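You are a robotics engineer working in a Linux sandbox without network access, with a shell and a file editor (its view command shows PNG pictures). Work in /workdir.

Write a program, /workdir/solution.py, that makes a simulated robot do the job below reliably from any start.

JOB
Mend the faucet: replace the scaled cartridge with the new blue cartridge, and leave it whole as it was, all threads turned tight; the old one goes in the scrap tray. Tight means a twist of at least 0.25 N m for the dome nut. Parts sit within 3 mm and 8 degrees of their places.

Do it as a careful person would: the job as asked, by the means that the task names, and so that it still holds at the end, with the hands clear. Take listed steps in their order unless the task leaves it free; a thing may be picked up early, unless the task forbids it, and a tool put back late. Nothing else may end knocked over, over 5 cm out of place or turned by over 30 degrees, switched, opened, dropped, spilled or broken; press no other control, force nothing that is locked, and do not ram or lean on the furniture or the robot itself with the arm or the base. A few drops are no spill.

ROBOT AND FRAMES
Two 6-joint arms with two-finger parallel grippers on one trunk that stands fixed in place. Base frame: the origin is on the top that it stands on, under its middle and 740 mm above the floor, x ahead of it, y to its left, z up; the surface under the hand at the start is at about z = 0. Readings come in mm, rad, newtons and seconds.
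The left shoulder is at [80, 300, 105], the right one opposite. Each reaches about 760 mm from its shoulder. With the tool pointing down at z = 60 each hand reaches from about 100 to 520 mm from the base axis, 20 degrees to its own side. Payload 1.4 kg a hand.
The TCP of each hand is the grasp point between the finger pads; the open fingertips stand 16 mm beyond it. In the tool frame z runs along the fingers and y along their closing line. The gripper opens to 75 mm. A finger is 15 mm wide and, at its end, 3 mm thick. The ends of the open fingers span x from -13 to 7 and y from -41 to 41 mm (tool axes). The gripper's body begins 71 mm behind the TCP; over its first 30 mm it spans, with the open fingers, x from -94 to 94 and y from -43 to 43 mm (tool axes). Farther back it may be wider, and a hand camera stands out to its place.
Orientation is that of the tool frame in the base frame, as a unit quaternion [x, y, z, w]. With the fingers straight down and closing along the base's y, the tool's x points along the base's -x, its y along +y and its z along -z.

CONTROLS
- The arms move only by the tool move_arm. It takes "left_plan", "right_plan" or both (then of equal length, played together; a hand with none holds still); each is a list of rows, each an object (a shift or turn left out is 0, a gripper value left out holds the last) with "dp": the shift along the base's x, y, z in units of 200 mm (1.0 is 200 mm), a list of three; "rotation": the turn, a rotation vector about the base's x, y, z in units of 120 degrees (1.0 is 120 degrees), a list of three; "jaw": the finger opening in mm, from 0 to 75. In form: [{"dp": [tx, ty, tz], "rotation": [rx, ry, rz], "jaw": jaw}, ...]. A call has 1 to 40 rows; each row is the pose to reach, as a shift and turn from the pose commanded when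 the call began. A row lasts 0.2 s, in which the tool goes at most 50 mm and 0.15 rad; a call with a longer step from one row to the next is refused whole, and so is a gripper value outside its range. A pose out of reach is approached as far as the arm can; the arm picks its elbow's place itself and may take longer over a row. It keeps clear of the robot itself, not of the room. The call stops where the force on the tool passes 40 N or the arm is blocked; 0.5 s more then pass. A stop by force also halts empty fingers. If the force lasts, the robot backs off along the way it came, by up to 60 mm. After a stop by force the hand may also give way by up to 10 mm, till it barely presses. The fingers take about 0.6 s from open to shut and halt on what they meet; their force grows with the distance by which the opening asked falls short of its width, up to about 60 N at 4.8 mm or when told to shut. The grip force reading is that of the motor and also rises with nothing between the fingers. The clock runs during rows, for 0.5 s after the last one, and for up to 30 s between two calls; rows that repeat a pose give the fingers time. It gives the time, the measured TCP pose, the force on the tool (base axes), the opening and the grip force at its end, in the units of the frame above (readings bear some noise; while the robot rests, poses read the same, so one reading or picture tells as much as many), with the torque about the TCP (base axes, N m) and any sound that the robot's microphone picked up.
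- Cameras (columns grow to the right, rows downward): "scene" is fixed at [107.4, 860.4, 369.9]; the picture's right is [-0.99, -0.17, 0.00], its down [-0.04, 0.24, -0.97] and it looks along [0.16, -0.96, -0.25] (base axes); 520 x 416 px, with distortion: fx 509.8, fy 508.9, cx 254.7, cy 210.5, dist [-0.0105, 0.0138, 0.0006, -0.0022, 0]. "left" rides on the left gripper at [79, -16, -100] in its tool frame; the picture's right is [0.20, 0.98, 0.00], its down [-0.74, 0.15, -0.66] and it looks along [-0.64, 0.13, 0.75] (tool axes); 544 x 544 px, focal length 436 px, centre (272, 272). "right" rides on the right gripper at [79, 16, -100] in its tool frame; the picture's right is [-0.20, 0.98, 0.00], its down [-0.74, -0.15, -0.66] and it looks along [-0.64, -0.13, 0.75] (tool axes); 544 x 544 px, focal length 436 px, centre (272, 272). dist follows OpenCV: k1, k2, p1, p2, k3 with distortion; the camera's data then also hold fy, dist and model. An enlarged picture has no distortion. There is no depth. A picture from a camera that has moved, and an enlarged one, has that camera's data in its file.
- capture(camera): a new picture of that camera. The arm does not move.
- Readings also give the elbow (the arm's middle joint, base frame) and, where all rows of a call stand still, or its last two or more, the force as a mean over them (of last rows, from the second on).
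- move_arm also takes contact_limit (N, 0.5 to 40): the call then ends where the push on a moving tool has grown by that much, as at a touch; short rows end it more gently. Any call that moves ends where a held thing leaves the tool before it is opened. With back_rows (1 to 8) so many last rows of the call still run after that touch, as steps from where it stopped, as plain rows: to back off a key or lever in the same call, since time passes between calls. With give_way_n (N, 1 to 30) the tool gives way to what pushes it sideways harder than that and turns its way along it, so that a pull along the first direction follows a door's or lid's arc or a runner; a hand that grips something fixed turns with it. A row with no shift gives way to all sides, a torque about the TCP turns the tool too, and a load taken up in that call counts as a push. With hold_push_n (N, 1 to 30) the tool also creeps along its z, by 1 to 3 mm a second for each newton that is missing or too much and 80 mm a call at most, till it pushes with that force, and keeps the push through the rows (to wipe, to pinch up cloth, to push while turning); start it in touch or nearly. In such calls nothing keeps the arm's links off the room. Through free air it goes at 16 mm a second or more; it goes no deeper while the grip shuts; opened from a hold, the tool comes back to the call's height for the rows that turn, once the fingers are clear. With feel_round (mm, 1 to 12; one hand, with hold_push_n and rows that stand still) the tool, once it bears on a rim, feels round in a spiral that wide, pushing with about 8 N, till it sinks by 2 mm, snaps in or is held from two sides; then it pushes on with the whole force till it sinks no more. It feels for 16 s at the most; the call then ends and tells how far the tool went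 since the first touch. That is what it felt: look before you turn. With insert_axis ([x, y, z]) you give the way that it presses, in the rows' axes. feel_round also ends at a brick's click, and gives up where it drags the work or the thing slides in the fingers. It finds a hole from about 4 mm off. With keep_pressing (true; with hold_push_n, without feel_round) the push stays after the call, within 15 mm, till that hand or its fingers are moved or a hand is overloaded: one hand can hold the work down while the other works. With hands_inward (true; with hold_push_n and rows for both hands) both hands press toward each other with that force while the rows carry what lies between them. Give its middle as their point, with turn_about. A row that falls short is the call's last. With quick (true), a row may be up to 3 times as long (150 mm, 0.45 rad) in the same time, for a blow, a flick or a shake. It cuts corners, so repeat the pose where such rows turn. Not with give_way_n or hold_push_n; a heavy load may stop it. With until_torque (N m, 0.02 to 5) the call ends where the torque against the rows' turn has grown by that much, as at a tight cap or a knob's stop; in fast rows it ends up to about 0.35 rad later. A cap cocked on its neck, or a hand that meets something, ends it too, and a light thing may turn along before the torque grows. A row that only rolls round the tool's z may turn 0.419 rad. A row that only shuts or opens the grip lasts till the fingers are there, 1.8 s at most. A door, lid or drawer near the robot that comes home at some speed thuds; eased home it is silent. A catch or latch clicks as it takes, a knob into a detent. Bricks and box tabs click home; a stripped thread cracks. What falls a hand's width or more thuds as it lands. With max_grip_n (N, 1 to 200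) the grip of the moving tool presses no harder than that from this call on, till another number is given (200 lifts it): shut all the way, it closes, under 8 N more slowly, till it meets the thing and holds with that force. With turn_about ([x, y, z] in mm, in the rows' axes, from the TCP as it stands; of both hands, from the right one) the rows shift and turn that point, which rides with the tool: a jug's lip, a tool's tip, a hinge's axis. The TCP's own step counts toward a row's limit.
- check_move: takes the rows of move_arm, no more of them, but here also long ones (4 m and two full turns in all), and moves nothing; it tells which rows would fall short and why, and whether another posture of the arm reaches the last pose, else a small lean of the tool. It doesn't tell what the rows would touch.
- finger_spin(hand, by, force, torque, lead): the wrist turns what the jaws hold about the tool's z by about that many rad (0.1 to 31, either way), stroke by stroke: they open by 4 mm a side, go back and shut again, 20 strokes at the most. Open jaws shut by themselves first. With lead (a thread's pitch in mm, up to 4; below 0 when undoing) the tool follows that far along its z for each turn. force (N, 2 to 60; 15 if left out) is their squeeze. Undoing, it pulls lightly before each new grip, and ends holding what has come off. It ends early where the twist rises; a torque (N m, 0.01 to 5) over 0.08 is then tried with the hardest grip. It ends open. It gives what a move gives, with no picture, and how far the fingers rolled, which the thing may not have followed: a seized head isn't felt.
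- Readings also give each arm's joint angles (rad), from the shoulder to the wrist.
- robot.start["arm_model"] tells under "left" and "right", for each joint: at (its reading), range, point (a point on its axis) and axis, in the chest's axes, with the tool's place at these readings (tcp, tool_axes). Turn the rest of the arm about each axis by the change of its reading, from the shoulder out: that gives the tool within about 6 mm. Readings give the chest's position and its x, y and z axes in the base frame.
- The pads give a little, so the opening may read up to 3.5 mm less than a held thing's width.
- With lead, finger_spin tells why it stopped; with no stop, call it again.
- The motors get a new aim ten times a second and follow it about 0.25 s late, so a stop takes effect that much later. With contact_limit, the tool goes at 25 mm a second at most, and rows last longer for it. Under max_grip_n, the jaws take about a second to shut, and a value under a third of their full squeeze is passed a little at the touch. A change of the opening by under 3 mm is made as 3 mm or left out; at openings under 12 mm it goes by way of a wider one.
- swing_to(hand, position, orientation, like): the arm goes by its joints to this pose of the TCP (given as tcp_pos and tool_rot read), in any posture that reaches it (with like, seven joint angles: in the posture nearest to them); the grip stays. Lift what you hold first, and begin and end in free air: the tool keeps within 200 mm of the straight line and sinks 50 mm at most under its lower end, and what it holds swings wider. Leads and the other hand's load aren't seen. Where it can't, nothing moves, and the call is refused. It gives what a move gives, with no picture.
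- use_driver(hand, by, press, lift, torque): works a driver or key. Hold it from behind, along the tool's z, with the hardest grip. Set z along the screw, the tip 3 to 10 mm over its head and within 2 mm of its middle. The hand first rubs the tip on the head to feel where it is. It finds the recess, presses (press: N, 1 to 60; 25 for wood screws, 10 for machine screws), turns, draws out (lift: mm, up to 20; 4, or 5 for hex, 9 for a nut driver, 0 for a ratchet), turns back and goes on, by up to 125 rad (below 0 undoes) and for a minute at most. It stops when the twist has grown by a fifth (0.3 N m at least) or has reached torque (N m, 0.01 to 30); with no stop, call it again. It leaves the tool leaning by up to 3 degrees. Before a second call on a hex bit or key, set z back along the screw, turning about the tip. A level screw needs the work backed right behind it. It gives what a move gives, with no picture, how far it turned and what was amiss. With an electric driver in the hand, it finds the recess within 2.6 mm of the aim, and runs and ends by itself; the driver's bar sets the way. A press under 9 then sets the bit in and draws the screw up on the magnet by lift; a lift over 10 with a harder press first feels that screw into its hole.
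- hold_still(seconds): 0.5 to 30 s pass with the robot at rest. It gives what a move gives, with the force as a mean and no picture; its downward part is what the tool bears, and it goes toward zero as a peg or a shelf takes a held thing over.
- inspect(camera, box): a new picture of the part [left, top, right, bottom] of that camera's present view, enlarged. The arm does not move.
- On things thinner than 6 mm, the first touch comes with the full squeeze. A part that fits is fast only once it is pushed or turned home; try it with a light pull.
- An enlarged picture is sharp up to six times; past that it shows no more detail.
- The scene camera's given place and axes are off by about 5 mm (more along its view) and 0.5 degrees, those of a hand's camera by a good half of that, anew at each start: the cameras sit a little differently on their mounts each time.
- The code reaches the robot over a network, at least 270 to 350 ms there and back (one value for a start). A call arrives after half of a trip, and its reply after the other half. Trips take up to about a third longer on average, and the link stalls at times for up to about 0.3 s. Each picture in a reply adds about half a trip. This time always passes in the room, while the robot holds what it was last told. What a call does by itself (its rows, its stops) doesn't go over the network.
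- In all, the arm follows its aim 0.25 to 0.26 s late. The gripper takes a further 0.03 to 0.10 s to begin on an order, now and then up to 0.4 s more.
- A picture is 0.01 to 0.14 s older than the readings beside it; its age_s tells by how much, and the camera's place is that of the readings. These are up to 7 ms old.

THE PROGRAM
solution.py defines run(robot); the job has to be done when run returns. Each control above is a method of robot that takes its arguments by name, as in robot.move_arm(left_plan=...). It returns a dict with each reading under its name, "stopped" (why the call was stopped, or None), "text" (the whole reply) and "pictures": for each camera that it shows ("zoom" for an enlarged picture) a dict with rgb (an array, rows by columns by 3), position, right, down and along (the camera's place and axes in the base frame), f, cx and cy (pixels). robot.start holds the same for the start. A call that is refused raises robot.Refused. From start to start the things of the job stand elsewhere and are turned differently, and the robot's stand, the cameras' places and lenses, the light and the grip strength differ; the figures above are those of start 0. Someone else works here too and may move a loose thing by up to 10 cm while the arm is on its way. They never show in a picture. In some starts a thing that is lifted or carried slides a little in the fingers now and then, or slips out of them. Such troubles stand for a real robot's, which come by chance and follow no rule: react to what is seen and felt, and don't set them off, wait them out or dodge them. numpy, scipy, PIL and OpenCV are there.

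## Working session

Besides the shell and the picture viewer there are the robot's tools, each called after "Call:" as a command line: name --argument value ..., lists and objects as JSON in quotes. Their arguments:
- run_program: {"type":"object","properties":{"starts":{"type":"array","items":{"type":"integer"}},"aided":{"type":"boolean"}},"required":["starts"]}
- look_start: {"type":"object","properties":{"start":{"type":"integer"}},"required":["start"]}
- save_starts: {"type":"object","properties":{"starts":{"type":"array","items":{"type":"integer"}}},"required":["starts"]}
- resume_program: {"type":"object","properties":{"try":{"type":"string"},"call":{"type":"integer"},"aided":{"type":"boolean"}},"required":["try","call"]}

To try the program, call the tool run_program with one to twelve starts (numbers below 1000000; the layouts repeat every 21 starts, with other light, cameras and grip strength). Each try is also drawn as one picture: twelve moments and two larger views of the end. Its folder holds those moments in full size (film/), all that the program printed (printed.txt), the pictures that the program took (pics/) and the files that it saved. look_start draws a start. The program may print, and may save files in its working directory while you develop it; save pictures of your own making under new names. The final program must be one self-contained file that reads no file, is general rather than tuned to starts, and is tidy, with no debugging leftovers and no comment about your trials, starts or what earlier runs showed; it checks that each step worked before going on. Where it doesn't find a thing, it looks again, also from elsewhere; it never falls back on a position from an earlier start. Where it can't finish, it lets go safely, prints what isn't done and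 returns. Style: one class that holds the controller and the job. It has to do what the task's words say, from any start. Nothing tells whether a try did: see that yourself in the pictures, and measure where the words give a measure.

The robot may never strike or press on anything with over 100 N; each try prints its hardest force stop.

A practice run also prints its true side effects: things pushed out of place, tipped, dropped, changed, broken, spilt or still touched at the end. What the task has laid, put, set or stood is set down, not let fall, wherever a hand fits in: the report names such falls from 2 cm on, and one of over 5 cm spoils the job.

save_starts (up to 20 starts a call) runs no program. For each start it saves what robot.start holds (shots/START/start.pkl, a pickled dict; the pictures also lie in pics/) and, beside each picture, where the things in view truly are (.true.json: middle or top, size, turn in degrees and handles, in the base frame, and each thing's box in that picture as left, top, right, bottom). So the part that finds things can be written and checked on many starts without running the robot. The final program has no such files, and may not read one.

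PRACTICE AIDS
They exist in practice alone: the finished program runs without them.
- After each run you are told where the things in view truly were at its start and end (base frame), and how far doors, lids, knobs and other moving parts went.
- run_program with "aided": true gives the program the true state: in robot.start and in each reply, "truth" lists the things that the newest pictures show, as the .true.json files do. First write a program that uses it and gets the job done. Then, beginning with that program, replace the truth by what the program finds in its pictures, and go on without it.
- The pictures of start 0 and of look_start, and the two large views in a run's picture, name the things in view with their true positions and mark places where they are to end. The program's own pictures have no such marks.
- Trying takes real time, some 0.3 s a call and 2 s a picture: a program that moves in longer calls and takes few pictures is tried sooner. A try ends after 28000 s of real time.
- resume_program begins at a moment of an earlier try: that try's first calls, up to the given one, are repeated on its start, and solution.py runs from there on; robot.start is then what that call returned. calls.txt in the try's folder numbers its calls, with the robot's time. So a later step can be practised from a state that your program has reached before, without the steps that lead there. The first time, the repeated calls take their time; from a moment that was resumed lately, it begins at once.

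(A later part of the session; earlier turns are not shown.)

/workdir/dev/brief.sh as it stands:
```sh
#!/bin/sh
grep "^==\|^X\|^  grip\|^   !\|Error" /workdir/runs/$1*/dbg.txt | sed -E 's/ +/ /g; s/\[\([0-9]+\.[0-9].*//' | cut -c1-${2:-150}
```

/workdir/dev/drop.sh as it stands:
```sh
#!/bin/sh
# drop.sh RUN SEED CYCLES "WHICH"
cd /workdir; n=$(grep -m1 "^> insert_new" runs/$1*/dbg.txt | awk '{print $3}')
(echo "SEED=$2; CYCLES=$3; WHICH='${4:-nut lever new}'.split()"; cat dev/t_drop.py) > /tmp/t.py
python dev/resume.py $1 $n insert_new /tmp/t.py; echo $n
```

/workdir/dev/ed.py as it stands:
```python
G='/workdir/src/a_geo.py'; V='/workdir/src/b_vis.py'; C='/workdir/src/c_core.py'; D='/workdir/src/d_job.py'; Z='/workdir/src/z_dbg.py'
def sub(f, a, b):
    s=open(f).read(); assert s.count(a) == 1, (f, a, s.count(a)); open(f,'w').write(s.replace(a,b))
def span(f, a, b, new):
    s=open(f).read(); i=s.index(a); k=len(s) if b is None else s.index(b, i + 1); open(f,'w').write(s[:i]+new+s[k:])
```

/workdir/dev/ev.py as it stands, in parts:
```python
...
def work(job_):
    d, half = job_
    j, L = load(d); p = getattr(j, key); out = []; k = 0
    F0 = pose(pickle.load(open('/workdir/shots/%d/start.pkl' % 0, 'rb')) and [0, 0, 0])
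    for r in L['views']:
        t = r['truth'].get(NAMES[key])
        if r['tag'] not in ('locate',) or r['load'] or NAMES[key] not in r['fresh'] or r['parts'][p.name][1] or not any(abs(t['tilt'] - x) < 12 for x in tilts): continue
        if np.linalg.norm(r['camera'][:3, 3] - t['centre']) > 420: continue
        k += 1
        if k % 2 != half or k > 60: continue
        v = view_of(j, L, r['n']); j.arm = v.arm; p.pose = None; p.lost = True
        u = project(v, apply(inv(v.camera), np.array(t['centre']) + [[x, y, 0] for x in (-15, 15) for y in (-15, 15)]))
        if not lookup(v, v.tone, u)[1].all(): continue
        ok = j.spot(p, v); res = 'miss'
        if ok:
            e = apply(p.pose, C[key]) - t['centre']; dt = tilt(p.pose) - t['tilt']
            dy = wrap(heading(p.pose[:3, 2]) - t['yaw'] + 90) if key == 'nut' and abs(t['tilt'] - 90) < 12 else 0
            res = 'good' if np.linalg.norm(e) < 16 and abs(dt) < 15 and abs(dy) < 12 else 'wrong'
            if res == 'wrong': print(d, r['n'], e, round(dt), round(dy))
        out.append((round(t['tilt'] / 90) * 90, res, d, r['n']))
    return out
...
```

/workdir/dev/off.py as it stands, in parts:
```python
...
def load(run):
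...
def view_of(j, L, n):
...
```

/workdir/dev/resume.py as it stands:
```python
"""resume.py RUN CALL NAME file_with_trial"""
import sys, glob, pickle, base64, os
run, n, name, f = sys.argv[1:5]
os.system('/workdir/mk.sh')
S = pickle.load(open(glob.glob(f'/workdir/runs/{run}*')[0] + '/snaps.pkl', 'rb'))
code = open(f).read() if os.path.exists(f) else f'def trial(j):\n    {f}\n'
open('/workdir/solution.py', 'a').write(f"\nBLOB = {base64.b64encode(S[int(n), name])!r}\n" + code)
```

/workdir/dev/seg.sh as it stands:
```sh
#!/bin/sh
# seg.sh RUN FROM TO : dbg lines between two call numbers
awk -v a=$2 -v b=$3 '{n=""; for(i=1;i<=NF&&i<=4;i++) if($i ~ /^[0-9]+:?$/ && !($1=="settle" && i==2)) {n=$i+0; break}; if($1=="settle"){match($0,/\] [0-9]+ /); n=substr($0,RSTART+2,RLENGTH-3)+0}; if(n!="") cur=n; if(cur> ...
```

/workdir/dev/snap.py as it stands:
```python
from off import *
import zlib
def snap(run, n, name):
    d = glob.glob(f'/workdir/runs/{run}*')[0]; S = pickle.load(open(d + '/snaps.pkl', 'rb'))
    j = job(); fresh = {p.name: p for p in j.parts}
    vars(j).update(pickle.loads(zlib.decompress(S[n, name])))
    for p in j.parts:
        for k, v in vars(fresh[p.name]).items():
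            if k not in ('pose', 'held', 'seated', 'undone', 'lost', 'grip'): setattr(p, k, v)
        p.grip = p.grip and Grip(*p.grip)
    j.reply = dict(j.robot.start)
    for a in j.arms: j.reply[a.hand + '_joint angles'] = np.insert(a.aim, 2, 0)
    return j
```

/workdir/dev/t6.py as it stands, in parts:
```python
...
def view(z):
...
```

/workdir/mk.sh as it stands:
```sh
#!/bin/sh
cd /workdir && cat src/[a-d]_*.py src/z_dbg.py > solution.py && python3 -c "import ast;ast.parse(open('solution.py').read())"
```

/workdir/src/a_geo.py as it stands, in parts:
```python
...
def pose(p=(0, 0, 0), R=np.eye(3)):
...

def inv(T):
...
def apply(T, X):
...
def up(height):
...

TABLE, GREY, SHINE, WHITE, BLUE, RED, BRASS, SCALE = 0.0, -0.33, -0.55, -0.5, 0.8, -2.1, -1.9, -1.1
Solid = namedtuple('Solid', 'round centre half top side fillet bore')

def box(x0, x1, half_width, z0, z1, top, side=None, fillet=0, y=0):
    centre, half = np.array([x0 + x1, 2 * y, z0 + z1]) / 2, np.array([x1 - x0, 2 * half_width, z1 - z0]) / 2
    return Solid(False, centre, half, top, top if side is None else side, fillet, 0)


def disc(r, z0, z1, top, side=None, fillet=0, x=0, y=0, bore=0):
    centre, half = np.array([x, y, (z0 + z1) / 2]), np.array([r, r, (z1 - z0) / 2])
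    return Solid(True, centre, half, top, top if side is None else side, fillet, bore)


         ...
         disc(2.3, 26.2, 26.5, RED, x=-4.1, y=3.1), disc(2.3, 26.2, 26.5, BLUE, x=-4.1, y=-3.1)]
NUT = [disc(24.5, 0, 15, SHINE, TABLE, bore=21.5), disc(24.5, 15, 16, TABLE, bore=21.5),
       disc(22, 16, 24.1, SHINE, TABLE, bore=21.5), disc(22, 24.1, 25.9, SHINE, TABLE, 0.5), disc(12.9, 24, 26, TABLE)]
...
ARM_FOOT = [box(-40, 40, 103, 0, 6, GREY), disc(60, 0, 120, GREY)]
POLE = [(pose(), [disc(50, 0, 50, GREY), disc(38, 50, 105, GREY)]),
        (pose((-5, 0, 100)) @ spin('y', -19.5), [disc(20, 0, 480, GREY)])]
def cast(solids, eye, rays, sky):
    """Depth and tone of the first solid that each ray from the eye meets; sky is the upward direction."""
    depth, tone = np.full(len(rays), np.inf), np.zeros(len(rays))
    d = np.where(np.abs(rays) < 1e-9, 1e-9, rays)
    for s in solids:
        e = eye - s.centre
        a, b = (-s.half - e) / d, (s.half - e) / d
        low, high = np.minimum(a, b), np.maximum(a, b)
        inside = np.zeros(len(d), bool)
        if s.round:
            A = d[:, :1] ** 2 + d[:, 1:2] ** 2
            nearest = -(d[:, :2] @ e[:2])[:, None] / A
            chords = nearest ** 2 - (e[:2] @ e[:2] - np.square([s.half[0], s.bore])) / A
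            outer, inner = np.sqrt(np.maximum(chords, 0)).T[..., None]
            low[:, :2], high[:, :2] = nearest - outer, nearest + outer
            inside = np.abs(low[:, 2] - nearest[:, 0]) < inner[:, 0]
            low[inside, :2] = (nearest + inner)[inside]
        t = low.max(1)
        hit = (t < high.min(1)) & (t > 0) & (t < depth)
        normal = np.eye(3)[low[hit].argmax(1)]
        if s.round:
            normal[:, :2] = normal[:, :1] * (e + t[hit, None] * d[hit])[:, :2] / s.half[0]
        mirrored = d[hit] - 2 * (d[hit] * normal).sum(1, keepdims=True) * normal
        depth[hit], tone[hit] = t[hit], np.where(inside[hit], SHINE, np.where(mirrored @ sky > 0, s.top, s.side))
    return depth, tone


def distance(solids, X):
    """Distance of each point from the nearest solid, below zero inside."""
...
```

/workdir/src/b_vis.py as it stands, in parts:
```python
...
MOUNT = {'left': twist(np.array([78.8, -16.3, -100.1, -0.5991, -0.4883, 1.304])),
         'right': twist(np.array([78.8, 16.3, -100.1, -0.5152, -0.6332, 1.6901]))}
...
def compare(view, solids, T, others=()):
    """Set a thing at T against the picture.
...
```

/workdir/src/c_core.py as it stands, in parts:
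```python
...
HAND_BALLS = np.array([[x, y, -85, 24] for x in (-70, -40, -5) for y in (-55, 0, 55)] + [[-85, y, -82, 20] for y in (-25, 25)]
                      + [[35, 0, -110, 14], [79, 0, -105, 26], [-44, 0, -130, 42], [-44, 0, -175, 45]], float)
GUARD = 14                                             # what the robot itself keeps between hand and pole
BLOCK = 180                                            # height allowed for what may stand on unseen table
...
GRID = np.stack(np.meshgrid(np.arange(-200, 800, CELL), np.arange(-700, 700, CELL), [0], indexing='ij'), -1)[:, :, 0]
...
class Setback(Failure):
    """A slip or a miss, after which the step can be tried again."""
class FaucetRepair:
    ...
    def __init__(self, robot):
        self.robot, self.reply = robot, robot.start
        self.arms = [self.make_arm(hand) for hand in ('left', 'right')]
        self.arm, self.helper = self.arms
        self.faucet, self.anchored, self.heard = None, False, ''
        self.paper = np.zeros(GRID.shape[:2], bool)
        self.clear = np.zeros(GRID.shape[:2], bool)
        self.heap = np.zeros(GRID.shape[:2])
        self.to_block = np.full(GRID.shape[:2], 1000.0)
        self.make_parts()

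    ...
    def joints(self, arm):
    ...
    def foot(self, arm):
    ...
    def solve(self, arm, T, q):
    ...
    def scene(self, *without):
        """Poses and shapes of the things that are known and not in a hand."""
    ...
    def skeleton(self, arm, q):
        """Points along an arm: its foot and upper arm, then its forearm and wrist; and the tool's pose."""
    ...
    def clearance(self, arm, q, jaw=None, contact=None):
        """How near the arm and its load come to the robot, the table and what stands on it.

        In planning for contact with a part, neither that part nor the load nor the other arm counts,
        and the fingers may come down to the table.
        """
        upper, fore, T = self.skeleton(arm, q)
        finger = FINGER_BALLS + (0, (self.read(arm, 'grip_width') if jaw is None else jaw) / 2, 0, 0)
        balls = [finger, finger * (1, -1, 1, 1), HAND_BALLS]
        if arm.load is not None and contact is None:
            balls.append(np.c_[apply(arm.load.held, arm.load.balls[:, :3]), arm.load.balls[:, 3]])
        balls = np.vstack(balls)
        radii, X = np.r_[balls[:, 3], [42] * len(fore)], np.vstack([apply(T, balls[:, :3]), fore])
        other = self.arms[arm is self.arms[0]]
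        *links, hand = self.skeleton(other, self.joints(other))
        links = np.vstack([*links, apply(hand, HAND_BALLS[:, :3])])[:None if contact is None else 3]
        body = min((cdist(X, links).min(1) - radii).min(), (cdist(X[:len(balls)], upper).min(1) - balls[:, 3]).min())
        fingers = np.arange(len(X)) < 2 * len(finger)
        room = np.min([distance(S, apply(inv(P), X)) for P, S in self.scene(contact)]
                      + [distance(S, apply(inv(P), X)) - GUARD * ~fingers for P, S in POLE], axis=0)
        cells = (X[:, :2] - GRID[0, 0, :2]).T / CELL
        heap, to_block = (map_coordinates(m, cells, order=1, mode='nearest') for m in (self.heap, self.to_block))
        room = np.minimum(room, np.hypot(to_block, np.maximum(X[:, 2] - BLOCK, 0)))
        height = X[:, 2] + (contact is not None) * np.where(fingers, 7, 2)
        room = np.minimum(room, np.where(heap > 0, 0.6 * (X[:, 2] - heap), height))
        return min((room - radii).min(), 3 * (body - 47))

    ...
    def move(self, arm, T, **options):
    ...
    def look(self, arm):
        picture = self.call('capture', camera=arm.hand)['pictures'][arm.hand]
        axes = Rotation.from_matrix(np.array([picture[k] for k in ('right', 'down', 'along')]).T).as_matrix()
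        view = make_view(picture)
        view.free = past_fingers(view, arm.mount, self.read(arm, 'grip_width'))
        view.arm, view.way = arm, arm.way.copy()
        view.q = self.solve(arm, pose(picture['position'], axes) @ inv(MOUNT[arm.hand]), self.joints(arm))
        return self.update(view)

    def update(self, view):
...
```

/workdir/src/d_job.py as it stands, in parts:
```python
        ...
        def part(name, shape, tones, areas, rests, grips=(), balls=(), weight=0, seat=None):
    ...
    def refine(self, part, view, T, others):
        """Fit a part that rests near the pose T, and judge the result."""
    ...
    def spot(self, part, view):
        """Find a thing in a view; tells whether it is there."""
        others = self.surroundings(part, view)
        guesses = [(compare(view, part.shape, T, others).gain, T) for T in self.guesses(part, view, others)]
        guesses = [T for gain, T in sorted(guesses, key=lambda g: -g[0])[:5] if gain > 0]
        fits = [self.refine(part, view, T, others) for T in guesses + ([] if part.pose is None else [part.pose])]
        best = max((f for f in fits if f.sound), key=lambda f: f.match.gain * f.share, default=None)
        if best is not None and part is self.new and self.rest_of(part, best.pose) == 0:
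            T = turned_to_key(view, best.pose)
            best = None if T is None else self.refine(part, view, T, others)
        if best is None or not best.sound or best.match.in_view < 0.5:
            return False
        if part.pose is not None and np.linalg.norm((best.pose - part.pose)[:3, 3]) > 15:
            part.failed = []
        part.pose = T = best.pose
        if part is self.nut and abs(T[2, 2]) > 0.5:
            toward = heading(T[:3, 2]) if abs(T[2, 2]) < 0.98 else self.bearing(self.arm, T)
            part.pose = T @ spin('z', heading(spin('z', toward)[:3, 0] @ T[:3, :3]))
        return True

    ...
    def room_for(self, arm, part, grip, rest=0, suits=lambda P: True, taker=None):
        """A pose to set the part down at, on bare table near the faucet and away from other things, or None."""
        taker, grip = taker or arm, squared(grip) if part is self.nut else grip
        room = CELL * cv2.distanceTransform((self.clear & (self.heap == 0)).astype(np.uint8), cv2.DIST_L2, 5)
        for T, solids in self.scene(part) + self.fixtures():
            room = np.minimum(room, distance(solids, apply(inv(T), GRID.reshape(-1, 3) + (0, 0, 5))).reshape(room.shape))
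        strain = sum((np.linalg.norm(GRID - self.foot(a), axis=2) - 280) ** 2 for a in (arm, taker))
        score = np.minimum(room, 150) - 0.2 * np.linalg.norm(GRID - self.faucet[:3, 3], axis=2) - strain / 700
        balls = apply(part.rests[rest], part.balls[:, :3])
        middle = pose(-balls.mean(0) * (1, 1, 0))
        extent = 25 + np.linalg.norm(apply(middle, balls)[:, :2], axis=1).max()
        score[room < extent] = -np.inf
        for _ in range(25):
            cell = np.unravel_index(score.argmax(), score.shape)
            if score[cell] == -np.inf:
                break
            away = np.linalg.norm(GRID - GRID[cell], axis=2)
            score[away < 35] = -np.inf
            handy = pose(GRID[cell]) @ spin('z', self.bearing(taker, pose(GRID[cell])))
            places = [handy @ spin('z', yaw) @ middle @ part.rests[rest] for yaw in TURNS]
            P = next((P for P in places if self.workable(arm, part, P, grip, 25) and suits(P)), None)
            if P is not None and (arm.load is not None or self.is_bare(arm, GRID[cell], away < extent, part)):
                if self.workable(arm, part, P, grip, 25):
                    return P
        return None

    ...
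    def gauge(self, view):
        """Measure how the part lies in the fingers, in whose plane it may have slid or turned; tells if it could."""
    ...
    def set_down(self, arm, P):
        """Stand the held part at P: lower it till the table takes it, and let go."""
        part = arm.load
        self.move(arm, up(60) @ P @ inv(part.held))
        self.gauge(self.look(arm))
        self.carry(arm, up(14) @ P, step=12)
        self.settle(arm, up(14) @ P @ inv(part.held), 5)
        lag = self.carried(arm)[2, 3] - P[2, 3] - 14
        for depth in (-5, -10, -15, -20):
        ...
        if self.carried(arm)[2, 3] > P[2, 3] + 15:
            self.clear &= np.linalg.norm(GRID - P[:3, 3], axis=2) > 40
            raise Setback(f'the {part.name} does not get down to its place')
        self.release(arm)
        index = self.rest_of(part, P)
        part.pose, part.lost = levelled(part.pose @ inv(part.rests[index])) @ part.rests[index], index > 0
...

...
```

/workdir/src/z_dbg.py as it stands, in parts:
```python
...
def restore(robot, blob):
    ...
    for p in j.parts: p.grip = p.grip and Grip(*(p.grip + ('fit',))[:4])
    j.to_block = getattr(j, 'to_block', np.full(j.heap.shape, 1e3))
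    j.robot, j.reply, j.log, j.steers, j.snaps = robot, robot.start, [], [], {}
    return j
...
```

```bash
cd /workdir/dev && sed -i "s/not in r\['fresh'\]/not in r.get('fresh', r['truth'])/; s/k > 60/k > int(os.environ.get('K', 40))/" ev.py && cat > e.py <<'EOF'
from ed import *
sub(G, "Solid = namedtuple('Solid', 'round centre half top side fillet bore')", "Solid = namedtuple('Solid', 'round centre half top side fillet bore sheen')")
sub(G, "fillet, 0)\n", "fillet, 0, 0)\n")
sub(G, "x=0, y=0, bore=0):", "x=0, y=0, bore=0, sheen=0):")
sub(G, "fillet, bore)\n", "fillet, bore, sheen)\n")
span(G, "NUT = [", "TRAY = ", """NUT = [disc(24.5, 0, 15, SHINE, TABLE, bore=21.5, sheen=0.8), disc(24.5, 15, 16, TABLE, bore=21.5),
       disc(22, 16, 24.1, SHINE, TABLE, bore=21.5, sheen=0.2), disc(22, 24.1, 25.9, SHINE, TABLE, 0.5),
       disc(12.9, 24, 26, TABLE)]
""".replace("disc(24.5, 0, 15,", "disc(24.5, 0, 15.9,").replace("disc(24.5, 15, 16", "disc(24.5, 15.9, 16"))
sub(G, """        depth[hit], tone[hit] = t[hit], np.where(inside[hit], SHINE, np.where(mirrored @ sky > 0, s.top, s.side))
""", """        bright = mirrored @ sky > -s.sheen * (1 - sky[2] ** 2) * np.abs(normal[:, :2]).any(1)
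        depth[hit], tone[hit] = t[hit], np.where(inside[hit], HOLLOW, np.where(bright, s.top, s.side))
""")
sub(G, "TABLE, GREY, SHINE, WHITE, BLUE, RED, BRASS, SCALE = 0.0, -0.33, -0.55, -0.5, 0.8, -2.1, -1.9, -1.1", "TABLE, GREY, HOLLOW, SHINE, WHITE, BLUE, RED, BRASS, SCALE = 0.0, -0.33, -0.38, -0.55, -0.5, 0.8, -2.1, -1.9, -1.1")
sub(C, """        view.q = self.solve(arm, pose(picture['position'], axes) @ inv(MOUNT[arm.hand]), self.joints(arm))
""", """        q = self.solve(arm, pose(picture['position'], axes) @ inv(MOUNT[arm.hand]), self.joints(arm))
        view.q = self.joints(arm) if q is None else q
""")
EOF
python e.py; export OMP_NUM_THREADS=1; python r15.py 046 178 262 266 283 343 347;  time K=80 python ev.py nut 90 046 2>&1 | tail -20
```

```text
{'name': 'dome nut', 'centre': [269.0, 272.0, 25.0], 'size': [50.0, 50.0, 26.0], 'yaw': -105.0, 'tilt': 90, 'foot_top_z': [-8.0, 58.0]}
178 axis 170.0 2013 opposite 971 -105.0
262 axis 170.0 1525 opposite 1220 -105.0
266 axis 170.0 991 opposite 705 -105.0
283 axis 160.0 773 opposite 523 -111.0
343 axis 160.0 1708 opposite 1062 -111.0
347 axis 160.0 647 opposite 397 -111.0
046_start18 305 [-1.3 -0.1 -0.5] 0 -54
90 {'good': 40, 'wrong': 1, 'miss': 8} ['046:178', '046:227', '046:289', '046:209', '046:213', '046:248', '046:256', '046:383']
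real	1m7.304s
user	2m11.943s
sys	0m0.212s
```

View /tmp/p.png

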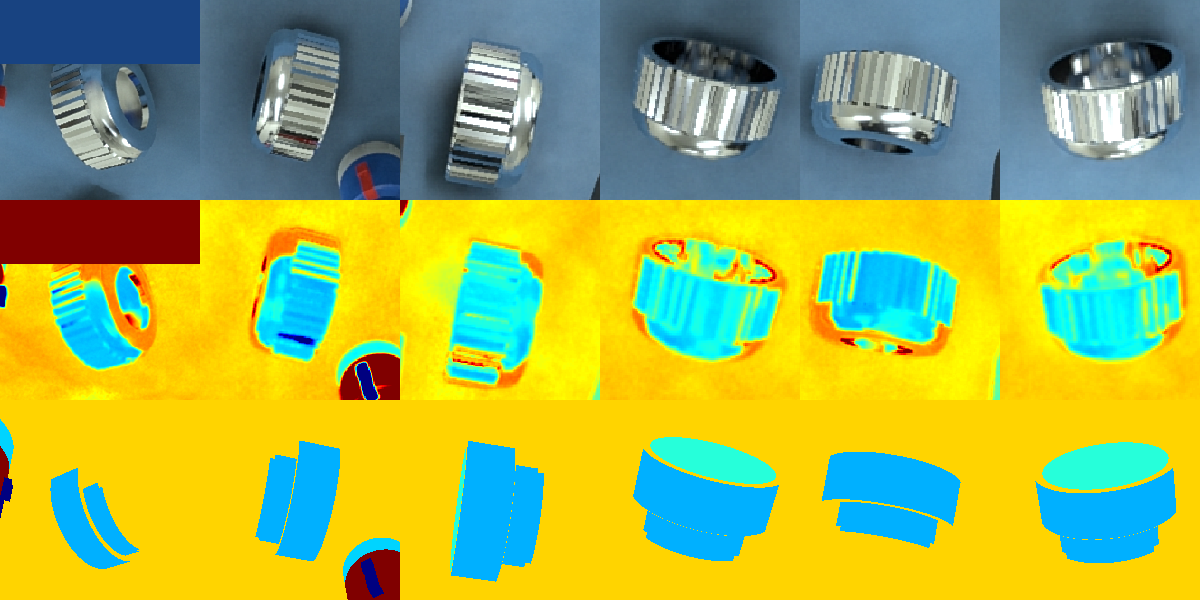

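```bash
cd /workdir/dev; export OMP_NUM_THREADS=1; time K=12 python ev.py nut 0,180 038 039 040_start10 040_start13 042 043 045 2>&1 | tail; cd ..; dev/drop.sh 040_start18 5 7 "nut"
```

```text
040_start13 229 [ 1.8 -0.6  0. ] 180 0
0 {'good': 31, 'wrong': 1, 'miss': 12} ['038:169', '038:196', '040:211', '040:225', '040:223', '040:227', '042:183', '042:220', '042:181', '042:185', '042:189', '043:164']
180 {'good': 14, 'wrong': 0, 'miss': 8} ['039:155', '039:200', '039:174', '039:182', '040:109', '040:228', '040:238', '040:182']
127
real	1m35.509s
user	3m0.127s
sys	0m0.335s
```

Call:
resume_program --try "040_start18" --call 127 --aided true

```text
start 18: the program ran to its end; ended at 1121 s after 282 calls; force stops 0; side effects: none; picture: runs/047_start18/film.png
truly, at the start (base frame, mm): blue cartridge middle [311.0, 222.0, 33.0], turned -149.0 degrees; dome nut middle [315.0, 100.0, 108.0], turned -90.0 degrees; lever handle middle [282.0, 100.0, 138.0], turned -90.0 degrees; scrap top [194.0, -120.0, 4.0], turned -60.0 degrees; scrap tray middle [194.0, -120.0, 15.0], turned -60.0 degrees; leaflet middle [599.0, 50.0, 133.0], turned -94.0 degrees; pen pot middle [710.0, -450.0, 49.0], turned -90.0 degrees; tool box lid middle [699.0, 590.0, 167.0], turned to -0.0 degrees (shut 0.0, open 105.0); tool box middle [700.0, 590.0, 62.0], turned -90.0 degrees
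truly, at the end (base frame, mm): blue cartridge middle [311.0, 222.0, 33.0], turned -149.0 degrees; dome nut middle [234.0, 96.0, 13.0], turned 43.0 degrees; scaled cartridge middle [193.0, -119.0, 37.0], turned -164.0 degrees; scrap top [194.0, -120.0, 4.0], turned -60.0 degrees; scrap tray middle [194.0, -120.0, 15.0], turned -60.0 degrees
truly, parts that move: tool box lid turns from 0 (shut) to 105 (open) degrees: -0 at the start, -0 to -0 on the way, -0 at the end
END 409 1120.3
```

```bash
cd /workdir && dev/brief.sh 047 150
```

```text
 grip 130 l dome nut rest 0 fit w48.5 o70 slant 0 to 99 at [160.2 30.6 0. ]
X pick_up 134: Setback('the dome nut is not where it was')
 grip 142 l dome nut rest 0 turn w48.5 o70 slant 45 to 47 at [185. 126.7 0. ]
 ! 155 ['stopped in row 21 (left hand): the held thing left the tool; the commanded pose is now the measured one'] 
X set_down 155: Setback('the dome nut slipped out of the fingers')
 grip 164 l dome nut rest 0 turn w48.5 o70 slant 38 to -136 at [189.8 294.9 0. ]
 grip 182 l dome nut rest 0 fit w48.5 o70 slant 0 to -41 at [236.1 420.4 0. ]
 ! 192 ['heard: thud'] 
== dropped dome nut at [269. 351.9 165.3] lies [203.0, 338.0, 13.0] 180 rest 2 err [-0.3 1.2 0. ] tilt 180/180
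 grip 204 l dome nut rest 2 turn w48.5 o70 slant 38 to -180 at [199.2 337.1 26. ]
 grip 228 l dome nut rest 2 turn w48.5 o70 slant 45 to 47 at [235.1 420.8 26. ]
 grip 254 l dome nut rest 1 turn w48.5 o70 slant 45 to -126 at [233.6 408.4 24.5]
 ! 265 ["left hand out of reach, approached as far as the arm can: row 2 (row 2: the arm would meet the robot's body; short by 4.0 mm and 0"] 
 ! 266 ["left hand out of reach, approached as far as the arm can: row 1 (row 1: the arm would meet the robot's body; short by 19.0 mm and "] 
 ! 267 ["left hand out of reach, approached as far as the arm can: row 1 (row 1: the arm would meet the robot's body; short by 23.0 mm and "] 
X set_down 267: Setback('the arm is held up: out of reach')
 ! 269 ['stopped in row 27 (left hand): the held thing left the tool; the commanded pose is now the measured one'] 
X set_down 269: Setback('the dome nut slipped out of the fingers')
 grip 280 l dome nut rest 0 fit w48.5 o70 slant 0 to 0 at [235.7 592. 0. ]
== fetched dome nut 90 calls
 ! 291 ['heard: thud'] 
X locate 409: Failure('the dome nut is not to be found')
== FAILED dome nut 1 409 Failure('the dome nut is not to be found') [234.0, 96.0, 13.0] 180
```

```bash
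cd /workdir && dev/seg.sh 047 254 270 | grep -v "sight\|room_for" | cut -c1-190; cd dev; cat > e.py <<'EOF'
from ed import *
sub(D, """        guesses = [(compare(view, part.shape, T, others).gain, T) for T in self.guesses(part, view, others)]
        guesses = [T for gain, T in sorted(guesses, key=lambda g: -g[0])[:5] if gain > 0]
        fits = [self.refine(part, view, T, others) for T in guesses + ([] if part.pose is None else [part.pose])]
""", """        guesses = [(compare(view, part.shape, T, others).gain, T) for T in self.guesses(part, view, others)]
        chosen = []
        for gain, T in sorted(guesses, key=lambda g: -g[0]):
            alike = sum(P[2, :3] @ T[2, :3] > 0.9 and np.linalg.norm((P - T)[:3, 3]) < 60 for P in chosen)
            if gain > 0 and alike < 3 and len(chosen) < 10:
                chosen.append(T)
        fits = [self.refine(part, view, T, others) for T in chosen + ([] if part.pose is None else [part.pose])]
""")
EOF
python e.py; export OMP_NUM_THREADS=1; time K=12 python ev.py nut 0,180 038 039 040_start10 040_start13 042 043 045 2>&1 | tail
```

```text
 grip 254 l dome nut rest 1 turn w48.5 o70 slant 45 to -126 at [233.6 408.4 24.5]
> pick_up 254 t=608.0 dome nut
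 there 256 dome nut True 66 0.64 m0.03 err [ 1.6 -1. -0.5] tilt 90/90
 there 258 dome nut True 73 0.69 m0.04 err [1.9 0.2 5.3] tilt 90/90
 settle 0 [-0.3 -0.9 1.1] 259 l tool [-85.8 321. 39.1] yaw -84 tilt 134.8 F [-0.6 0.1 1. ] tz -0.02 w 70.0 g 0.0
 gauge 261 dome nut True [] [0. 0. 0. 0. 0. 0.] err [4. 0.2 5.3] tilt 90/90
> set_down 262 t=622.3
 gauge 264 dome nut True [] [0. 0. 0. 0. 0. 0.] err [1.4 0.6 0.8] yaw -49 tilt 1/0
 ! 265 ["left hand out of reach, approached as far as the arm can: row 2 (row 2: the arm would meet the robot's body; short by 4.0 mm and 0"] [(47.9, 55.9), (0.0, 40.5)]
 ! 266 ["left hand out of reach, approached as far as the arm can: row 1 (row 1: the arm would meet the robot's body; short by 19.0 mm and "] [(47.9, 55.2), (0.0, 40.6)]
 ! 267 ["left hand out of reach, approached as far as the arm can: row 1 (row 1: the arm would meet the robot's body; short by 23.0 mm and "] [(47.9, 55.8), (0.0, 40.4)]
X set_down 267: Setback('the arm is held up: out of reach')
> recover 267 t=632.4
> set_down 267 t=632.4
 ! 269 ['stopped in row 27 (left hand): the held thing left the tool; the commanded pose is now the measured one'] [(0.0, 10.5), (0.0, 40.8)]
X set_down 269: Setback('the dome nut slipped out of the fingers')
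> recover 269 t=639.8
0 {'good': 41, 'wrong': 0, 'miss': 3} ['040:211', '040:223', '040:227']
180 {'good': 20, 'wrong': 0, 'miss': 2} ['039:155', '040:109']
real	1m57.310s
user	3m40.739s
sys	0m0.468s
```

```bash
cd /workdir/dev; cat > r12.py <<'EOF'
from snap import *
def body(j, arm, q):
    upper, fore, T = j.skeleton(arm, q); X = apply(T, HAND_BALLS[:, :3])
    d = cdist(X, upper) - HAND_BALLS[:, 3:]; i, k = np.unravel_index(d.argmin(), d.shape)
    return f'hand {d.min():.0f} ball {HAND_BALLS[i]} upper {k}; fore {cdist(fore[2:], upper[:6]).min(1)} q {np.degrees(q)} tool {T[:3,3]} foot {j.foot(arm)} z {T[:3,2]} x {T[:3,0]}\n{fore}'
j, L = load('047'); v = view_of(j, L, 264); print(body(j, v.arm, v.q))
j = snap('047', 267, 'recover'); print(body(j, j.arm, j.arm.aim))
EOF
python r12.py
```

```text
hand 70 ball [  79.    0. -105.   26.] upper 2; fore [141.  148.8 179.9 207.7] q [-53.5 -40.2 148.3  38.6  58.6 -36.2] tool [229.4 416.1  76.2] foot [ 64.2 294.8   0. ] z [ 0.7  0.1 -0.7] x [-0.7 -0.1 -0.7]
[[-23.3 169.7 305.5]
 [ 12.8 221.2 301. ]
 [ 48.8 272.8 296.5]
 [ 84.9 324.3 292. ]
 [120.9 375.9 287.5]
 [162.8 435.9 246.6]]
hand 75 ball [  79.    0. -105.   26.] upper 2; fore [133.  137.3 167.2 197.5] q [-53.3 -38.1 152.   33.7  58.8 -36.3] tool [230.2 417.   55.5] foot [ 64.2 294.8   0. ] z [ 0.7  0.1 -0.7] x [-0.7 -0.1 -0.7]
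[[-19.4 176.2 311.8]
 [ 16.4 227.  300.9]
 [ 52.2 277.7 290.1]
 [ 88.  328.5 279.2]
 [123.7 379.3 268.4]
 [165.5 438.7 226.4]]
```

```bash
cd /workdir/dev; cat > e.py <<'EOF'
from ed import *
sub(G, "POLE = [", "ARM_PLATE = [box(-40, 40, 103, 0, 45, GREY)]\nPOLE = [")
sub(C, """        room = np.min([distance(S, apply(inv(P), X)) for P, S in self.scene(contact)]
                      + [distance(S, apply(inv(P), X)) - GUARD * ~fingers for P, S in POLE], axis=0)
""", """        guarded = POLE + [(pose(self.foot(arm)), ARM_PLATE)]
        room = np.min([distance(S, apply(inv(P), X)) for P, S in self.scene(contact)]
                      + [distance(S, apply(inv(P), X)) - GUARD * ~fingers for P, S in guarded], axis=0)
""")
sub(C, "GUARD = 14                                             # what the robot itself keeps between hand and pole", "GUARD = 14                                             # what the robot keeps between a hand and its own body")
sub(C, "        self.paper = np.zeros", "        self.bad_places = []\n        self.paper = np.zeros")
sub(D, """        score[room < extent] = -np.inf
""", """        score[room < extent] = -np.inf
        for point in self.bad_places:
            score[np.linalg.norm(GRID - point, axis=2) < 45] = -np.inf
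""")
sub(D, """        part = arm.load
        self.move(arm, up(60) @ P @ inv(part.held))
        self.gauge(self.look(arm))
""", """        part = arm.load
        self.move(arm, up(60) @ P @ inv(part.held))
        self.bad_places.append(P[:3, 3] * (1, 1, 0))
        self.gauge(self.look(arm))
""")
sub(D, """            self.clear &= np.linalg.norm(GRID - P[:3, 3], axis=2) > 40
            raise Setback(f'the {part.name} does not get down to its place')
""", """            raise Setback(f'the {part.name} does not get down to its place')
        self.bad_places.pop()
""")
sub(Z, "    j.to_block = getattr", "    j.bad_places = getattr(j, 'bad_places', [])\n    j.to_block = getattr")
EOF
python e.py; cat mc.py
```

```text
"""share of random drop poses that some grip can take"""
from snap import *
import time
rng = np.random.default_rng(1); ims = []
for run in sys.argv[1:]:
    d = glob.glob(f'/workdir/runs/{run}*')[0]; S = pickle.load(open(d + '/snaps.pkl', 'rb')); n = min(n for n, k in S if k == 'insert_new')
    j = snap(run, n, 'insert_new')
    if j.to_block.min() > 0: j.to_block[:] = 1000
    im = np.dstack([j.clear * 90, (j.to_block < 0) * 60, j.heap * .5]).astype(np.uint8); im = cv2.resize(im, None, fx=5, fy=5, interpolation=0)
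    for p in (j.lever, j.nut, j.new):
        keep = p.pose; ok = []; t = time.time()
        while len(ok) < 50:
            c = j.faucet[:3, 3] + np.r_[rng.normal(0, 110, 2), 0]; r = rng.integers(len(p.rests))
            P = pose(c) @ spin('z', rng.uniform(0, 360)) @ p.rests[r]; p.pose = P
            X = apply(P, outline(p.shape, np.array([0, 0, 1e3]), np.array([0, 0, 1.]), 5)[0])
            if min(distance(S_, apply(inv(T), X)).min() for T, S_ in j.scene(p) + j.fixtures()) < 0.5: continue
            if map_coordinates(j.heap, (X[:, :2] - GRID[0, 0, :2]).T / CELL, order=1).max() > 0: continue
            h = next(j.holds_at(p, P, j.arms), None); ok.append(h is not None)
            u = ((c[:2] - GRID[0, 0, :2]) / 2).astype(int)
            if h is None: cv2.putText(im, p.name[0] + str(r), (u[1] - 5, u[0] + 4), 0, .35, (0, 255, 255), 1)
            else: cv2.circle(im, (int(u[1]), int(u[0])), 1, (0, 255, 0), -1)
        p.pose = keep; print(run, p.name, np.mean(ok), f'{time.time() - t:.0f}s')
    for T, S_ in j.scene() + j.fixtures():
        m = distance(S_, apply(inv(T), (GRID + (0, 0, 3)).reshape(-1, 3))).reshape(GRID.shape[:2]) < 2
        im[cv2.resize(m.astype(np.uint8), None, fx=5, fy=5, interpolation=0) > 0] |= 70
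    ims.append(im[40:420, 140:560])
cv2.imwrite('/tmp/m2.png', np.hstack(ims))
```

```bash
cd /workdir && ./mk.sh && cat > dev/xs.sh <<'EOF'
#!/bin/sh
# xs.sh RUN : setbacks of each start, briefly
for d in /workdir/runs/$1_*; do echo "--- ${d##*_} $(grep -c . $d/calls.txt) $(head -c 150 $d/printed.txt | head -1)"; grep "^X\|^   !\|Error" $d/dbg.txt | grep -v "heard: pop\|heard: snap\|torque grew\|held thing left" | sed -E 's/ +/ /g; s/\[\([0-9]+\.[0-9].*//; s/Setback//; s/ out of the fingers//' | cut -c1-${2:-130}; done
EOF
chmod +x dev/xs.sh
```

```text
(no output)
```

Call:
run_program --starts '[22,23,24,25,26,27,28,29,30,31,37,42]' --aided true

```text
start 22: the program ran to its end; ended at 772 s after 294 calls; force stops 0; side effects: none; picture: runs/048_start22/film.png
truly, at the start (base frame, mm): blue cartridge middle [240.0, 328.0, 33.0], turned 4.0 degrees; dome nut middle [315.0, 150.0, 108.0], turned -90.0 degrees; lever handle middle [282.0, 150.0, 138.0], turned -90.0 degrees; scrap tray middle [297.0, -172.0, 15.0], turned -91.0 degrees; leaflet middle [528.0, 139.0, 133.0], turned -105.0 degrees; pen pot middle [710.0, -400.0, 49.0], turned -90.0 degrees
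truly, at the end (base frame, mm): dome nut middle [315.0, 150.0, 108.0], turned -98.0 degrees; lever handle middle [282.0, 150.0, 138.0], turned -89.0 degrees; scaled cartridge middle [297.0, -175.0, 37.0], turned -156.0 degrees; scrap tray middle [298.0, -172.0, 15.0], turned -91.0 degrees
truly, parts that move: tool box lid turns from 0 (shut) to 105 (open) degrees: -0 at the start, -0 to -0 on the way, -0 at the end
The faucet is mended.
END 294 772.1

start 23: the program ran to its end; ended at 796 s after 314 calls; force stops 0; side effects: none; picture: runs/048_start23/film.png
truly, at the start (base frame, mm): blue cartridge middle [254.0, 134.0, 33.0], turned 118.0 degrees; dome nut middle [265.0, -50.0, 108.0], turned -90.0 degrees; lever handle middle [232.0, -50.0, 138.0], turned -90.0 degrees; scrap tray middle [345.0, -207.0, 15.0], turned -114.0 degrees; leaflet middle [573.0, -73.0, 133.0], turned -94.0 degrees; tool box lid middle [649.0, 440.0, 167.0], turned to -0.0 degrees (shut 0.0, open 105.0); tool box middle [650.0, 440.0, 62.0], turned -90.0 degrees
truly, at the end (base frame, mm): blue cartridge middle [263.0, -50.0, 111.0], turned -91.0 degrees; dome nut middle [265.0, -50.0, 108.0], turned -102.0 degrees; lever handle middle [232.0, -50.0, 138.0], turned -90.0 degrees; scaled cartridge middle [343.0, -208.0, 37.0], turned -72.0 degrees; scrap top [345.0, -207.0, 4.0], turned -114.0 degrees; scrap tray middle [345.0, -207.0, 15.0], turned -114.0 degrees
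truly, parts that move: tool box lid turns from 0 (shut) to 105 (open) degrees: -0 at the start, -0 to -0 on the way, -0 at the end
The faucet is mended.
END 314 795.6

start 24: the program ran to its end; ended at 724 s after 236 calls; force stops 0; side effects: none; picture: runs/048_start24/film.png
truly, at the start (base frame, mm): blue cartridge middle [443.0, 210.0, 33.0], turned 93.0 degrees; dome nut middle [315.0, 100.0, 108.0], turned -90.0 degrees; lever handle middle [282.0, 100.0, 138.0], turned -90.0 degrees; scrap tray middle [248.0, -200.0, 15.0], turned -76.0 degrees; leaflet middle [600.0, -29.0, 133.0], turned -85.0 degrees; pen pot middle [710.0, -450.0, 49.0], turned -90.0 degrees; tool box middle [700.0, 590.0, 62.0], turned -90.0 degrees
truly, at the end (base frame, mm): dome nut middle [318.0, 98.0, 130.0], turned -85.0 degrees; scaled cartridge middle [314.0, 100.0, 111.0], turned -91.0 degrees; scrap top [248.0, -200.0, 4.0], turned -76.0 degrees; scrap tray middle [248.0, -200.0, 15.0], turned -76.0 degrees
truly, parts that move: tool box lid turns from 0 (shut) to 105 (open) degrees: -0 at the start, -0 to -0 on the way, -0 at the end
Stopped, because the dome nut is not to be found. Not done: unscrew the dome nut; put the old cartridge in the scrap tray; put the new cartridge in; screw the dome nut on tight; press the lever on; check the scrap tray.
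END 236 723.7

start 25: the program ran to its end; ended at 1126 s after 426 calls; force stops 0; side effects: none; picture: runs/048_start25/film.png
truly, at the start (base frame, mm): blue cartridge middle [130.0, 23.0, 33.0], turned 11.0 degrees; dome nut middle [315.0, -100.0, 108.0], turned -90.0 degrees; lever handle middle [282.0, -100.0, 138.0], turned -90.0 degrees; scrap tray middle [200.0, -418.0, 15.0], turned -110.0 degrees; leaflet middle [572.0, -84.0, 133.0], turned -80.0 degrees; tool box lid middle [699.0, 390.0, 167.0], turned to -0.0 degrees (shut 0.0, open 105.0); tool box middle [700.0, 390.0, 62.0], turned -90.0 degrees
truly, at the end (base frame, mm): dome nut middle [315.0, -100.0, 108.0], turned 65.0 degrees; lever handle middle [282.0, -100.0, 138.0], turned -90.0 degrees; scaled cartridge middle [199.0, -417.0, 37.0], turned -163.0 degrees; scrap tray middle [200.0, -418.0, 15.0], turned -110.0 degrees
truly, parts that move: tool box lid turns from 0 (shut) to 105 (open) degrees: -0 at the start, -0 to -0 on the way, -0 at the end
The faucet is mended.
END 426 1125.4

start 26: the program ran to its end; ended at 789 s after 312 calls; force stops 0; side effects: none; picture: runs/048_start26/film.png
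truly, at the start (base frame, mm): blue cartridge middle [33.0, 81.0, 33.0], turned -88.0 degrees; dome nut middle [215.0, 0.0, 108.0], turned -90.0 degrees; lever handle middle [182.0, 0.0, 138.0], turned -90.0 degrees; scrap top [257.0, -174.0, 4.0], turned -88.0 degrees; scrap tray middle [257.0, -174.0, 15.0], turned -88.0 degrees; leaflet middle [501.0, 25.0, 133.0], turned -81.0 degrees; pen pot middle [610.0, -550.0, 49.0], turned -90.0 degrees; tool box lid middle [599.0, 490.0, 167.0], turned to -0.0 degrees (shut 0.0, open 105.0); tool box middle [600.0, 490.0, 62.0], turned -90.0 degrees
truly, at the end (base frame, mm): dome nut middle [215.0, 0.0, 108.0], turned 1.0 degrees; lever handle middle [182.0, 0.0, 138.0], turned -90.0 degrees; scaled cartridge middle [256.0, -168.0, 37.0], turned 171.0 degrees; scrap top [257.0, -174.0, 4.0], turned -88.0 degrees; scrap tray middle [257.0, -174.0, 15.0], turned -88.0 degrees; tool box lid middle [599.0, 490.0, 167.0], turned to -0.0 degrees (shut 0.0, open 105.0)
truly, parts that move: tool box lid turns from 0 (shut) to 105 (open) degrees: -0 at the start, -0 to -0 on the way, -0 at the end
The faucet is mended.
END 312 788.9

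start 27: the program ran to its end; ended at 845 s after 351 calls; force stops 0; side effects: none; picture: runs/048_start27/film.png
truly, at the start (base frame, mm): blue cartridge middle [138.0, 148.0, 33.0], turned -92.0 degrees; dome nut middle [215.0, 0.0, 108.0], turned -90.0 degrees; lever handle middle [182.0, 0.0, 138.0], turned -90.0 degrees; scrap top [243.0, -319.0, 4.0], turned -53.0 degrees; scrap tray middle [243.0, -319.0, 15.0], turned -53.0 degrees; leaflet middle [523.0, -50.0, 133.0], turned -81.0 degrees; tool box lid middle [599.0, 490.0, 167.0], turned to -0.0 degrees (shut 0.0, open 105.0); tool box middle [600.0, 490.0, 62.0], turned -90.0 degrees; pen pot middle [610.0, -550.0, 49.0], turned -90.0 degrees
truly, at the end (base frame, mm): dome nut middle [215.0, 0.0, 108.0], turned -91.0 degrees; lever handle middle [182.0, 0.0, 138.0], turned -90.0 degrees; scaled cartridge middle [247.0, -323.0, 37.0], turned -160.0 degrees; scrap top [243.0, -319.0, 4.0], turned -53.0 degrees; scrap tray middle [243.0, -319.0, 15.0], turned -53.0 degrees
truly, parts that move: tool box lid turns from 0 (shut) to 105 (open) degrees: -0 at the start, -0 to -0 on the way, -0 at the end
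The faucet is mended.
END 351 844.6

start 28: the program ran to its end; ended at 732 s after 294 calls; force stops 0; side effects: none; picture: runs/048_start28/film.png
truly, at the start (base frame, mm): blue cartridge middle [254.0, 213.0, 33.0], turned -22.0 degrees; dome nut middle [265.0, 50.0, 108.0], turned -90.0 degrees; lever handle middle [232.0, 50.0, 138.0], turned -90.0 degrees; scrap top [313.0, -243.0, 4.0], turned -52.0 degrees; scrap tray middle [313.0, -243.0, 15.0], turned -52.0 degrees; leaflet middle [573.0, -36.0, 133.0], turned -71.0 degrees; pen pot middle [660.0, -500.0, 49.0], turned -90.0 degrees; tool box middle [650.0, 540.0, 62.0], turned -90.0 degrees
truly, at the end (base frame, mm): dome nut middle [265.0, 50.0, 108.0], turned -107.0 degrees; lever handle middle [232.0, 50.0, 138.0], turned -90.0 degrees; scaled cartridge middle [314.0, -245.0, 37.0], turned -151.0 degrees; scrap top [313.0, -243.0, 4.0], turned -52.0 degrees; scrap tray middle [313.0, -243.0, 15.0], turned -52.0 degrees
truly, parts that move: tool box lid turns from 0 (shut) to 105 (open) degrees: -0 at the start, -0 to -0 on the way, -0 at the end
The faucet is mended.
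END 294 731.9

start 29: the program ran to its end; ended at 717 s after 289 calls; force stops 0; side effects: none; picture: runs/048_start29/film.png
truly, at the start (base frame, mm): blue cartridge middle [287.0, 241.0, 33.0], turned -37.0 degrees; dome nut middle [315.0, 100.0, 108.0], turned -90.0 degrees; lever handle middle [282.0, 100.0, 138.0], turned -90.0 degrees; scrap tray middle [233.0, -204.0, 15.0], turned -123.0 degrees; leaflet middle [604.0, -13.0, 133.0], turned -95.0 degrees; pen pot middle [710.0, -450.0, 49.0], turned -90.0 degrees; tool box lid middle [699.0, 590.0, 167.0], turned to -0.0 degrees (shut 0.0, open 105.0); tool box middle [700.0, 590.0, 62.0], turned -90.0 degrees
truly, at the end (base frame, mm): lever handle middle [282.0, 100.0, 138.0], turned -90.0 degrees; scaled cartridge middle [223.0, -195.0, 37.0], turned -157.0 degrees; scrap top [233.0, -204.0, 4.0], turned -123.0 degrees; scrap tray middle [233.0, -204.0, 15.0], turned -123.0 degrees
truly, parts that move: tool box lid turns from 0 (shut) to 105 (open) degrees: -0 at the start, -0 to -0 on the way, -0 at the end
The faucet is mended.
END 289 717.0

start 30: the program ran to its end; ended at 935 s after 353 calls; force stops 0; side effects: none; picture: runs/048_start30/film.png
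truly, at the start (base frame, mm): blue cartridge middle [-2.0, 88.0, 33.0], turned -154.0 degrees; dome nut middle [215.0, -50.0, 108.0], turned -90.0 degrees; lever handle middle [182.0, -50.0, 138.0], turned -90.0 degrees; scrap top [217.0, -230.0, 4.0], turned -70.0 degrees; scrap tray middle [217.0, -230.0, 15.0], turned -70.0 degrees; leaflet middle [466.0, -174.0, 133.0], turned -89.0 degrees; tool box lid middle [599.0, 440.0, 167.0], turned to -0.0 degrees (shut 0.0, open 105.0); tool box middle [600.0, 440.0, 62.0], turned -90.0 degrees; pen pot middle [610.0, -600.0, 49.0], turned -90.0 degrees
truly, at the end (base frame, mm): blue cartridge middle [213.0, -50.0, 111.0], turned -90.0 degrees; dome nut middle [215.0, -50.0, 108.0], turned -88.0 degrees; lever handle middle [182.0, -50.0, 138.0], turned -90.0 degrees; scaled cartridge middle [214.0, -230.0, 37.0], turned -96.0 degrees; scrap top [217.0, -230.0, 4.0], turned -70.0 degrees; scrap tray middle [217.0, -230.0, 15.0], turned -70.0 degrees
truly, parts that move: tool box lid turns from 0 (shut) to 105 (open) degrees: -0 at the start, -0 to -0 on the way, -0 at the end
The faucet is mended.
END 353 934.9

start 31: the program ran to its end; ended at 821 s after 319 calls; force stops 0; side effects: none; picture: runs/048_start31/film.png
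truly, at the start (base frame, mm): blue cartridge middle [190.0, 56.0, 33.0], turned 179.0 degrees; dome nut middle [315.0, 100.0, 108.0], turned -90.0 degrees; lever handle middle [282.0, 100.0, 138.0], turned -90.0 degrees; scrap top [316.0, -235.0, 4.0], turned -73.0 degrees; scrap tray middle [316.0, -235.0, 15.0], turned -73.0 degrees; leaflet middle [600.0, 18.0, 133.0], turned -78.0 degrees; pen pot middle [710.0, -450.0, 49.0], turned -90.0 degrees; tool box middle [700.0, 590.0, 62.0], turned -90.0 degrees
truly, at the end (base frame, mm): dome nut middle [315.0, 100.0, 108.0], turned -92.0 degrees; lever handle middle [282.0, 100.0, 138.0], turned -90.0 degrees; scaled cartridge middle [314.0, -237.0, 37.0], turned -155.0 degrees; scrap top [316.0, -235.0, 4.0], turned -73.0 degrees; scrap tray middle [316.0, -235.0, 15.0], turned -73.0 degrees
truly, parts that move: tool box lid turns from 0 (shut) to 105 (open) degrees: -0 at the start, -0 to -0 on the way, -0 at the end
The faucet is mended.
END 319 820.3

start 37: the program ran to its end; ended at 461 s after 166 calls; force stops 0; side effects: mx cartridge worn was dropped, not set down; picture: runs/048_start37/film.png
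truly, at the start (base frame, mm): blue cartridge middle [200.0, 150.0, 33.0], turned 148.0 degrees; dome nut middle [315.0, 100.0, 108.0], turned -90.0 degrees; lever handle middle [282.0, 100.0, 138.0], turned -90.0 degrees; scrap top [289.0, -152.0, 4.0], turned -75.0 degrees; scrap tray middle [289.0, -152.0, 15.0], turned -75.0 degrees; leaflet middle [535.0, -11.0, 133.0], turned -110.0 degrees; pen pot middle [710.0, -450.0, 49.0], turned -90.0 degrees; tool box lid middle [699.0, 590.0, 167.0], turned to -0.0 degrees (shut 0.0, open 105.0); tool box middle [700.0, 590.0, 62.0], turned -90.0 degrees
truly, at the end (base frame, mm): blue cartridge middle [200.0, 150.0, 33.0], turned 148.0 degrees; dome nut middle [159.0, 7.0, 13.0], turned 158.0 degrees; lever handle middle [309.0, 338.0, 14.0], turned -82.0 degrees; scaled cartridge middle [254.0, -64.0, 19.0], turned 80.0 degrees; scrap top [289.0, -152.0, 4.0], turned -75.0 degrees; scrap tray middle [289.0, -152.0, 15.0], turned -75.0 degrees
truly, parts that move: tool box lid turns from 0 (shut) to 105 (open) degrees: -0 at the start, -0 to -0 on the way, -0 at the end
Stopped, because the old cartridge lies where no hand can take it. Not done: put the old cartridge in the scrap tray; put the new cartridge in; screw the dome nut on tight; press the lever on; check the scrap tray.
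END 166 460.4

start 42: the program ran to its end; ended at 715 s after 277 calls; force stops 0; side effects: none; picture: runs/048_start42/film.png
truly, at the start (base frame, mm): blue cartridge middle [234.0, 294.0, 33.0], turned -89.0 degrees; dome nut middle [315.0, 100.0, 108.0], turned -90.0 degrees; lever handle middle [282.0, 100.0, 138.0], turned -90.0 degrees; scrap top [338.0, -122.0, 4.0], turned -71.0 degrees; scrap tray middle [338.0, -122.0, 15.0], turned -71.0 degrees; leaflet middle [594.0, 56.0, 133.0], turned -101.0 degrees; pen pot middle [710.0, -450.0, 49.0], turned -90.0 degrees; tool box lid middle [699.0, 590.0, 167.0], turned to -0.0 degrees (shut 0.0, open 105.0); tool box middle [700.0, 590.0, 62.0], turned -90.0 degrees
truly, at the end (base frame, mm): dome nut middle [315.0, 100.0, 108.0], turned -105.0 degrees; lever handle middle [282.0, 100.0, 138.0], turned -90.0 degrees; scaled cartridge middle [334.0, -119.0, 37.0], turned -148.0 degrees; scrap top [338.0, -122.0, 4.0], turned -71.0 degrees
truly, parts that move: tool box lid turns from 0 (shut) to 105 (open) degrees: -0 at the start, -0 to -0 on the way, -0 at the end
The faucet is mended.
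END 277 714.8
```

```bash
cd /workdir && dev/xs.sh 048
```

```text
--- start22 294 The faucet is mended.
--- start23 314 The faucet is mended.
--- start24 236 Stopped, because the dome nut is not to be found. Not done: unscrew the dome nut; put the old cartridge in the scrap tray; put the new cartridge in; s
X unscrew 150: ('the dome nut slipped')
X locate 234: Failure('the dome nut is not to be found')
--- start25 426 The faucet is mended.
X set_down 91: ('the dome nut slipped')
--- start26 312 The faucet is mended.
X unscrew 100: ('the dome nut slipped')
--- start27 351 The faucet is mended.
--- start28 294 The faucet is mended.
X pick_up 187: ('the dome nut is not where it was')
--- start29 289 The faucet is mended.
--- start30 353 The faucet is mended.
--- start31 319 The faucet is mended.
--- start37 166 Stopped, because the old cartridge lies where no hand can take it. Not done: put the old cartridge in the scrap tray; put the new cartridge in; screw 
X set_down 108: ('the dome nut slipped')
X scrap_old 141: ('the old cartridge slipped')
X relay 162: Failure('the old cartridge lies where no hand can take it')
--- start42 277 The faucet is mended.
```

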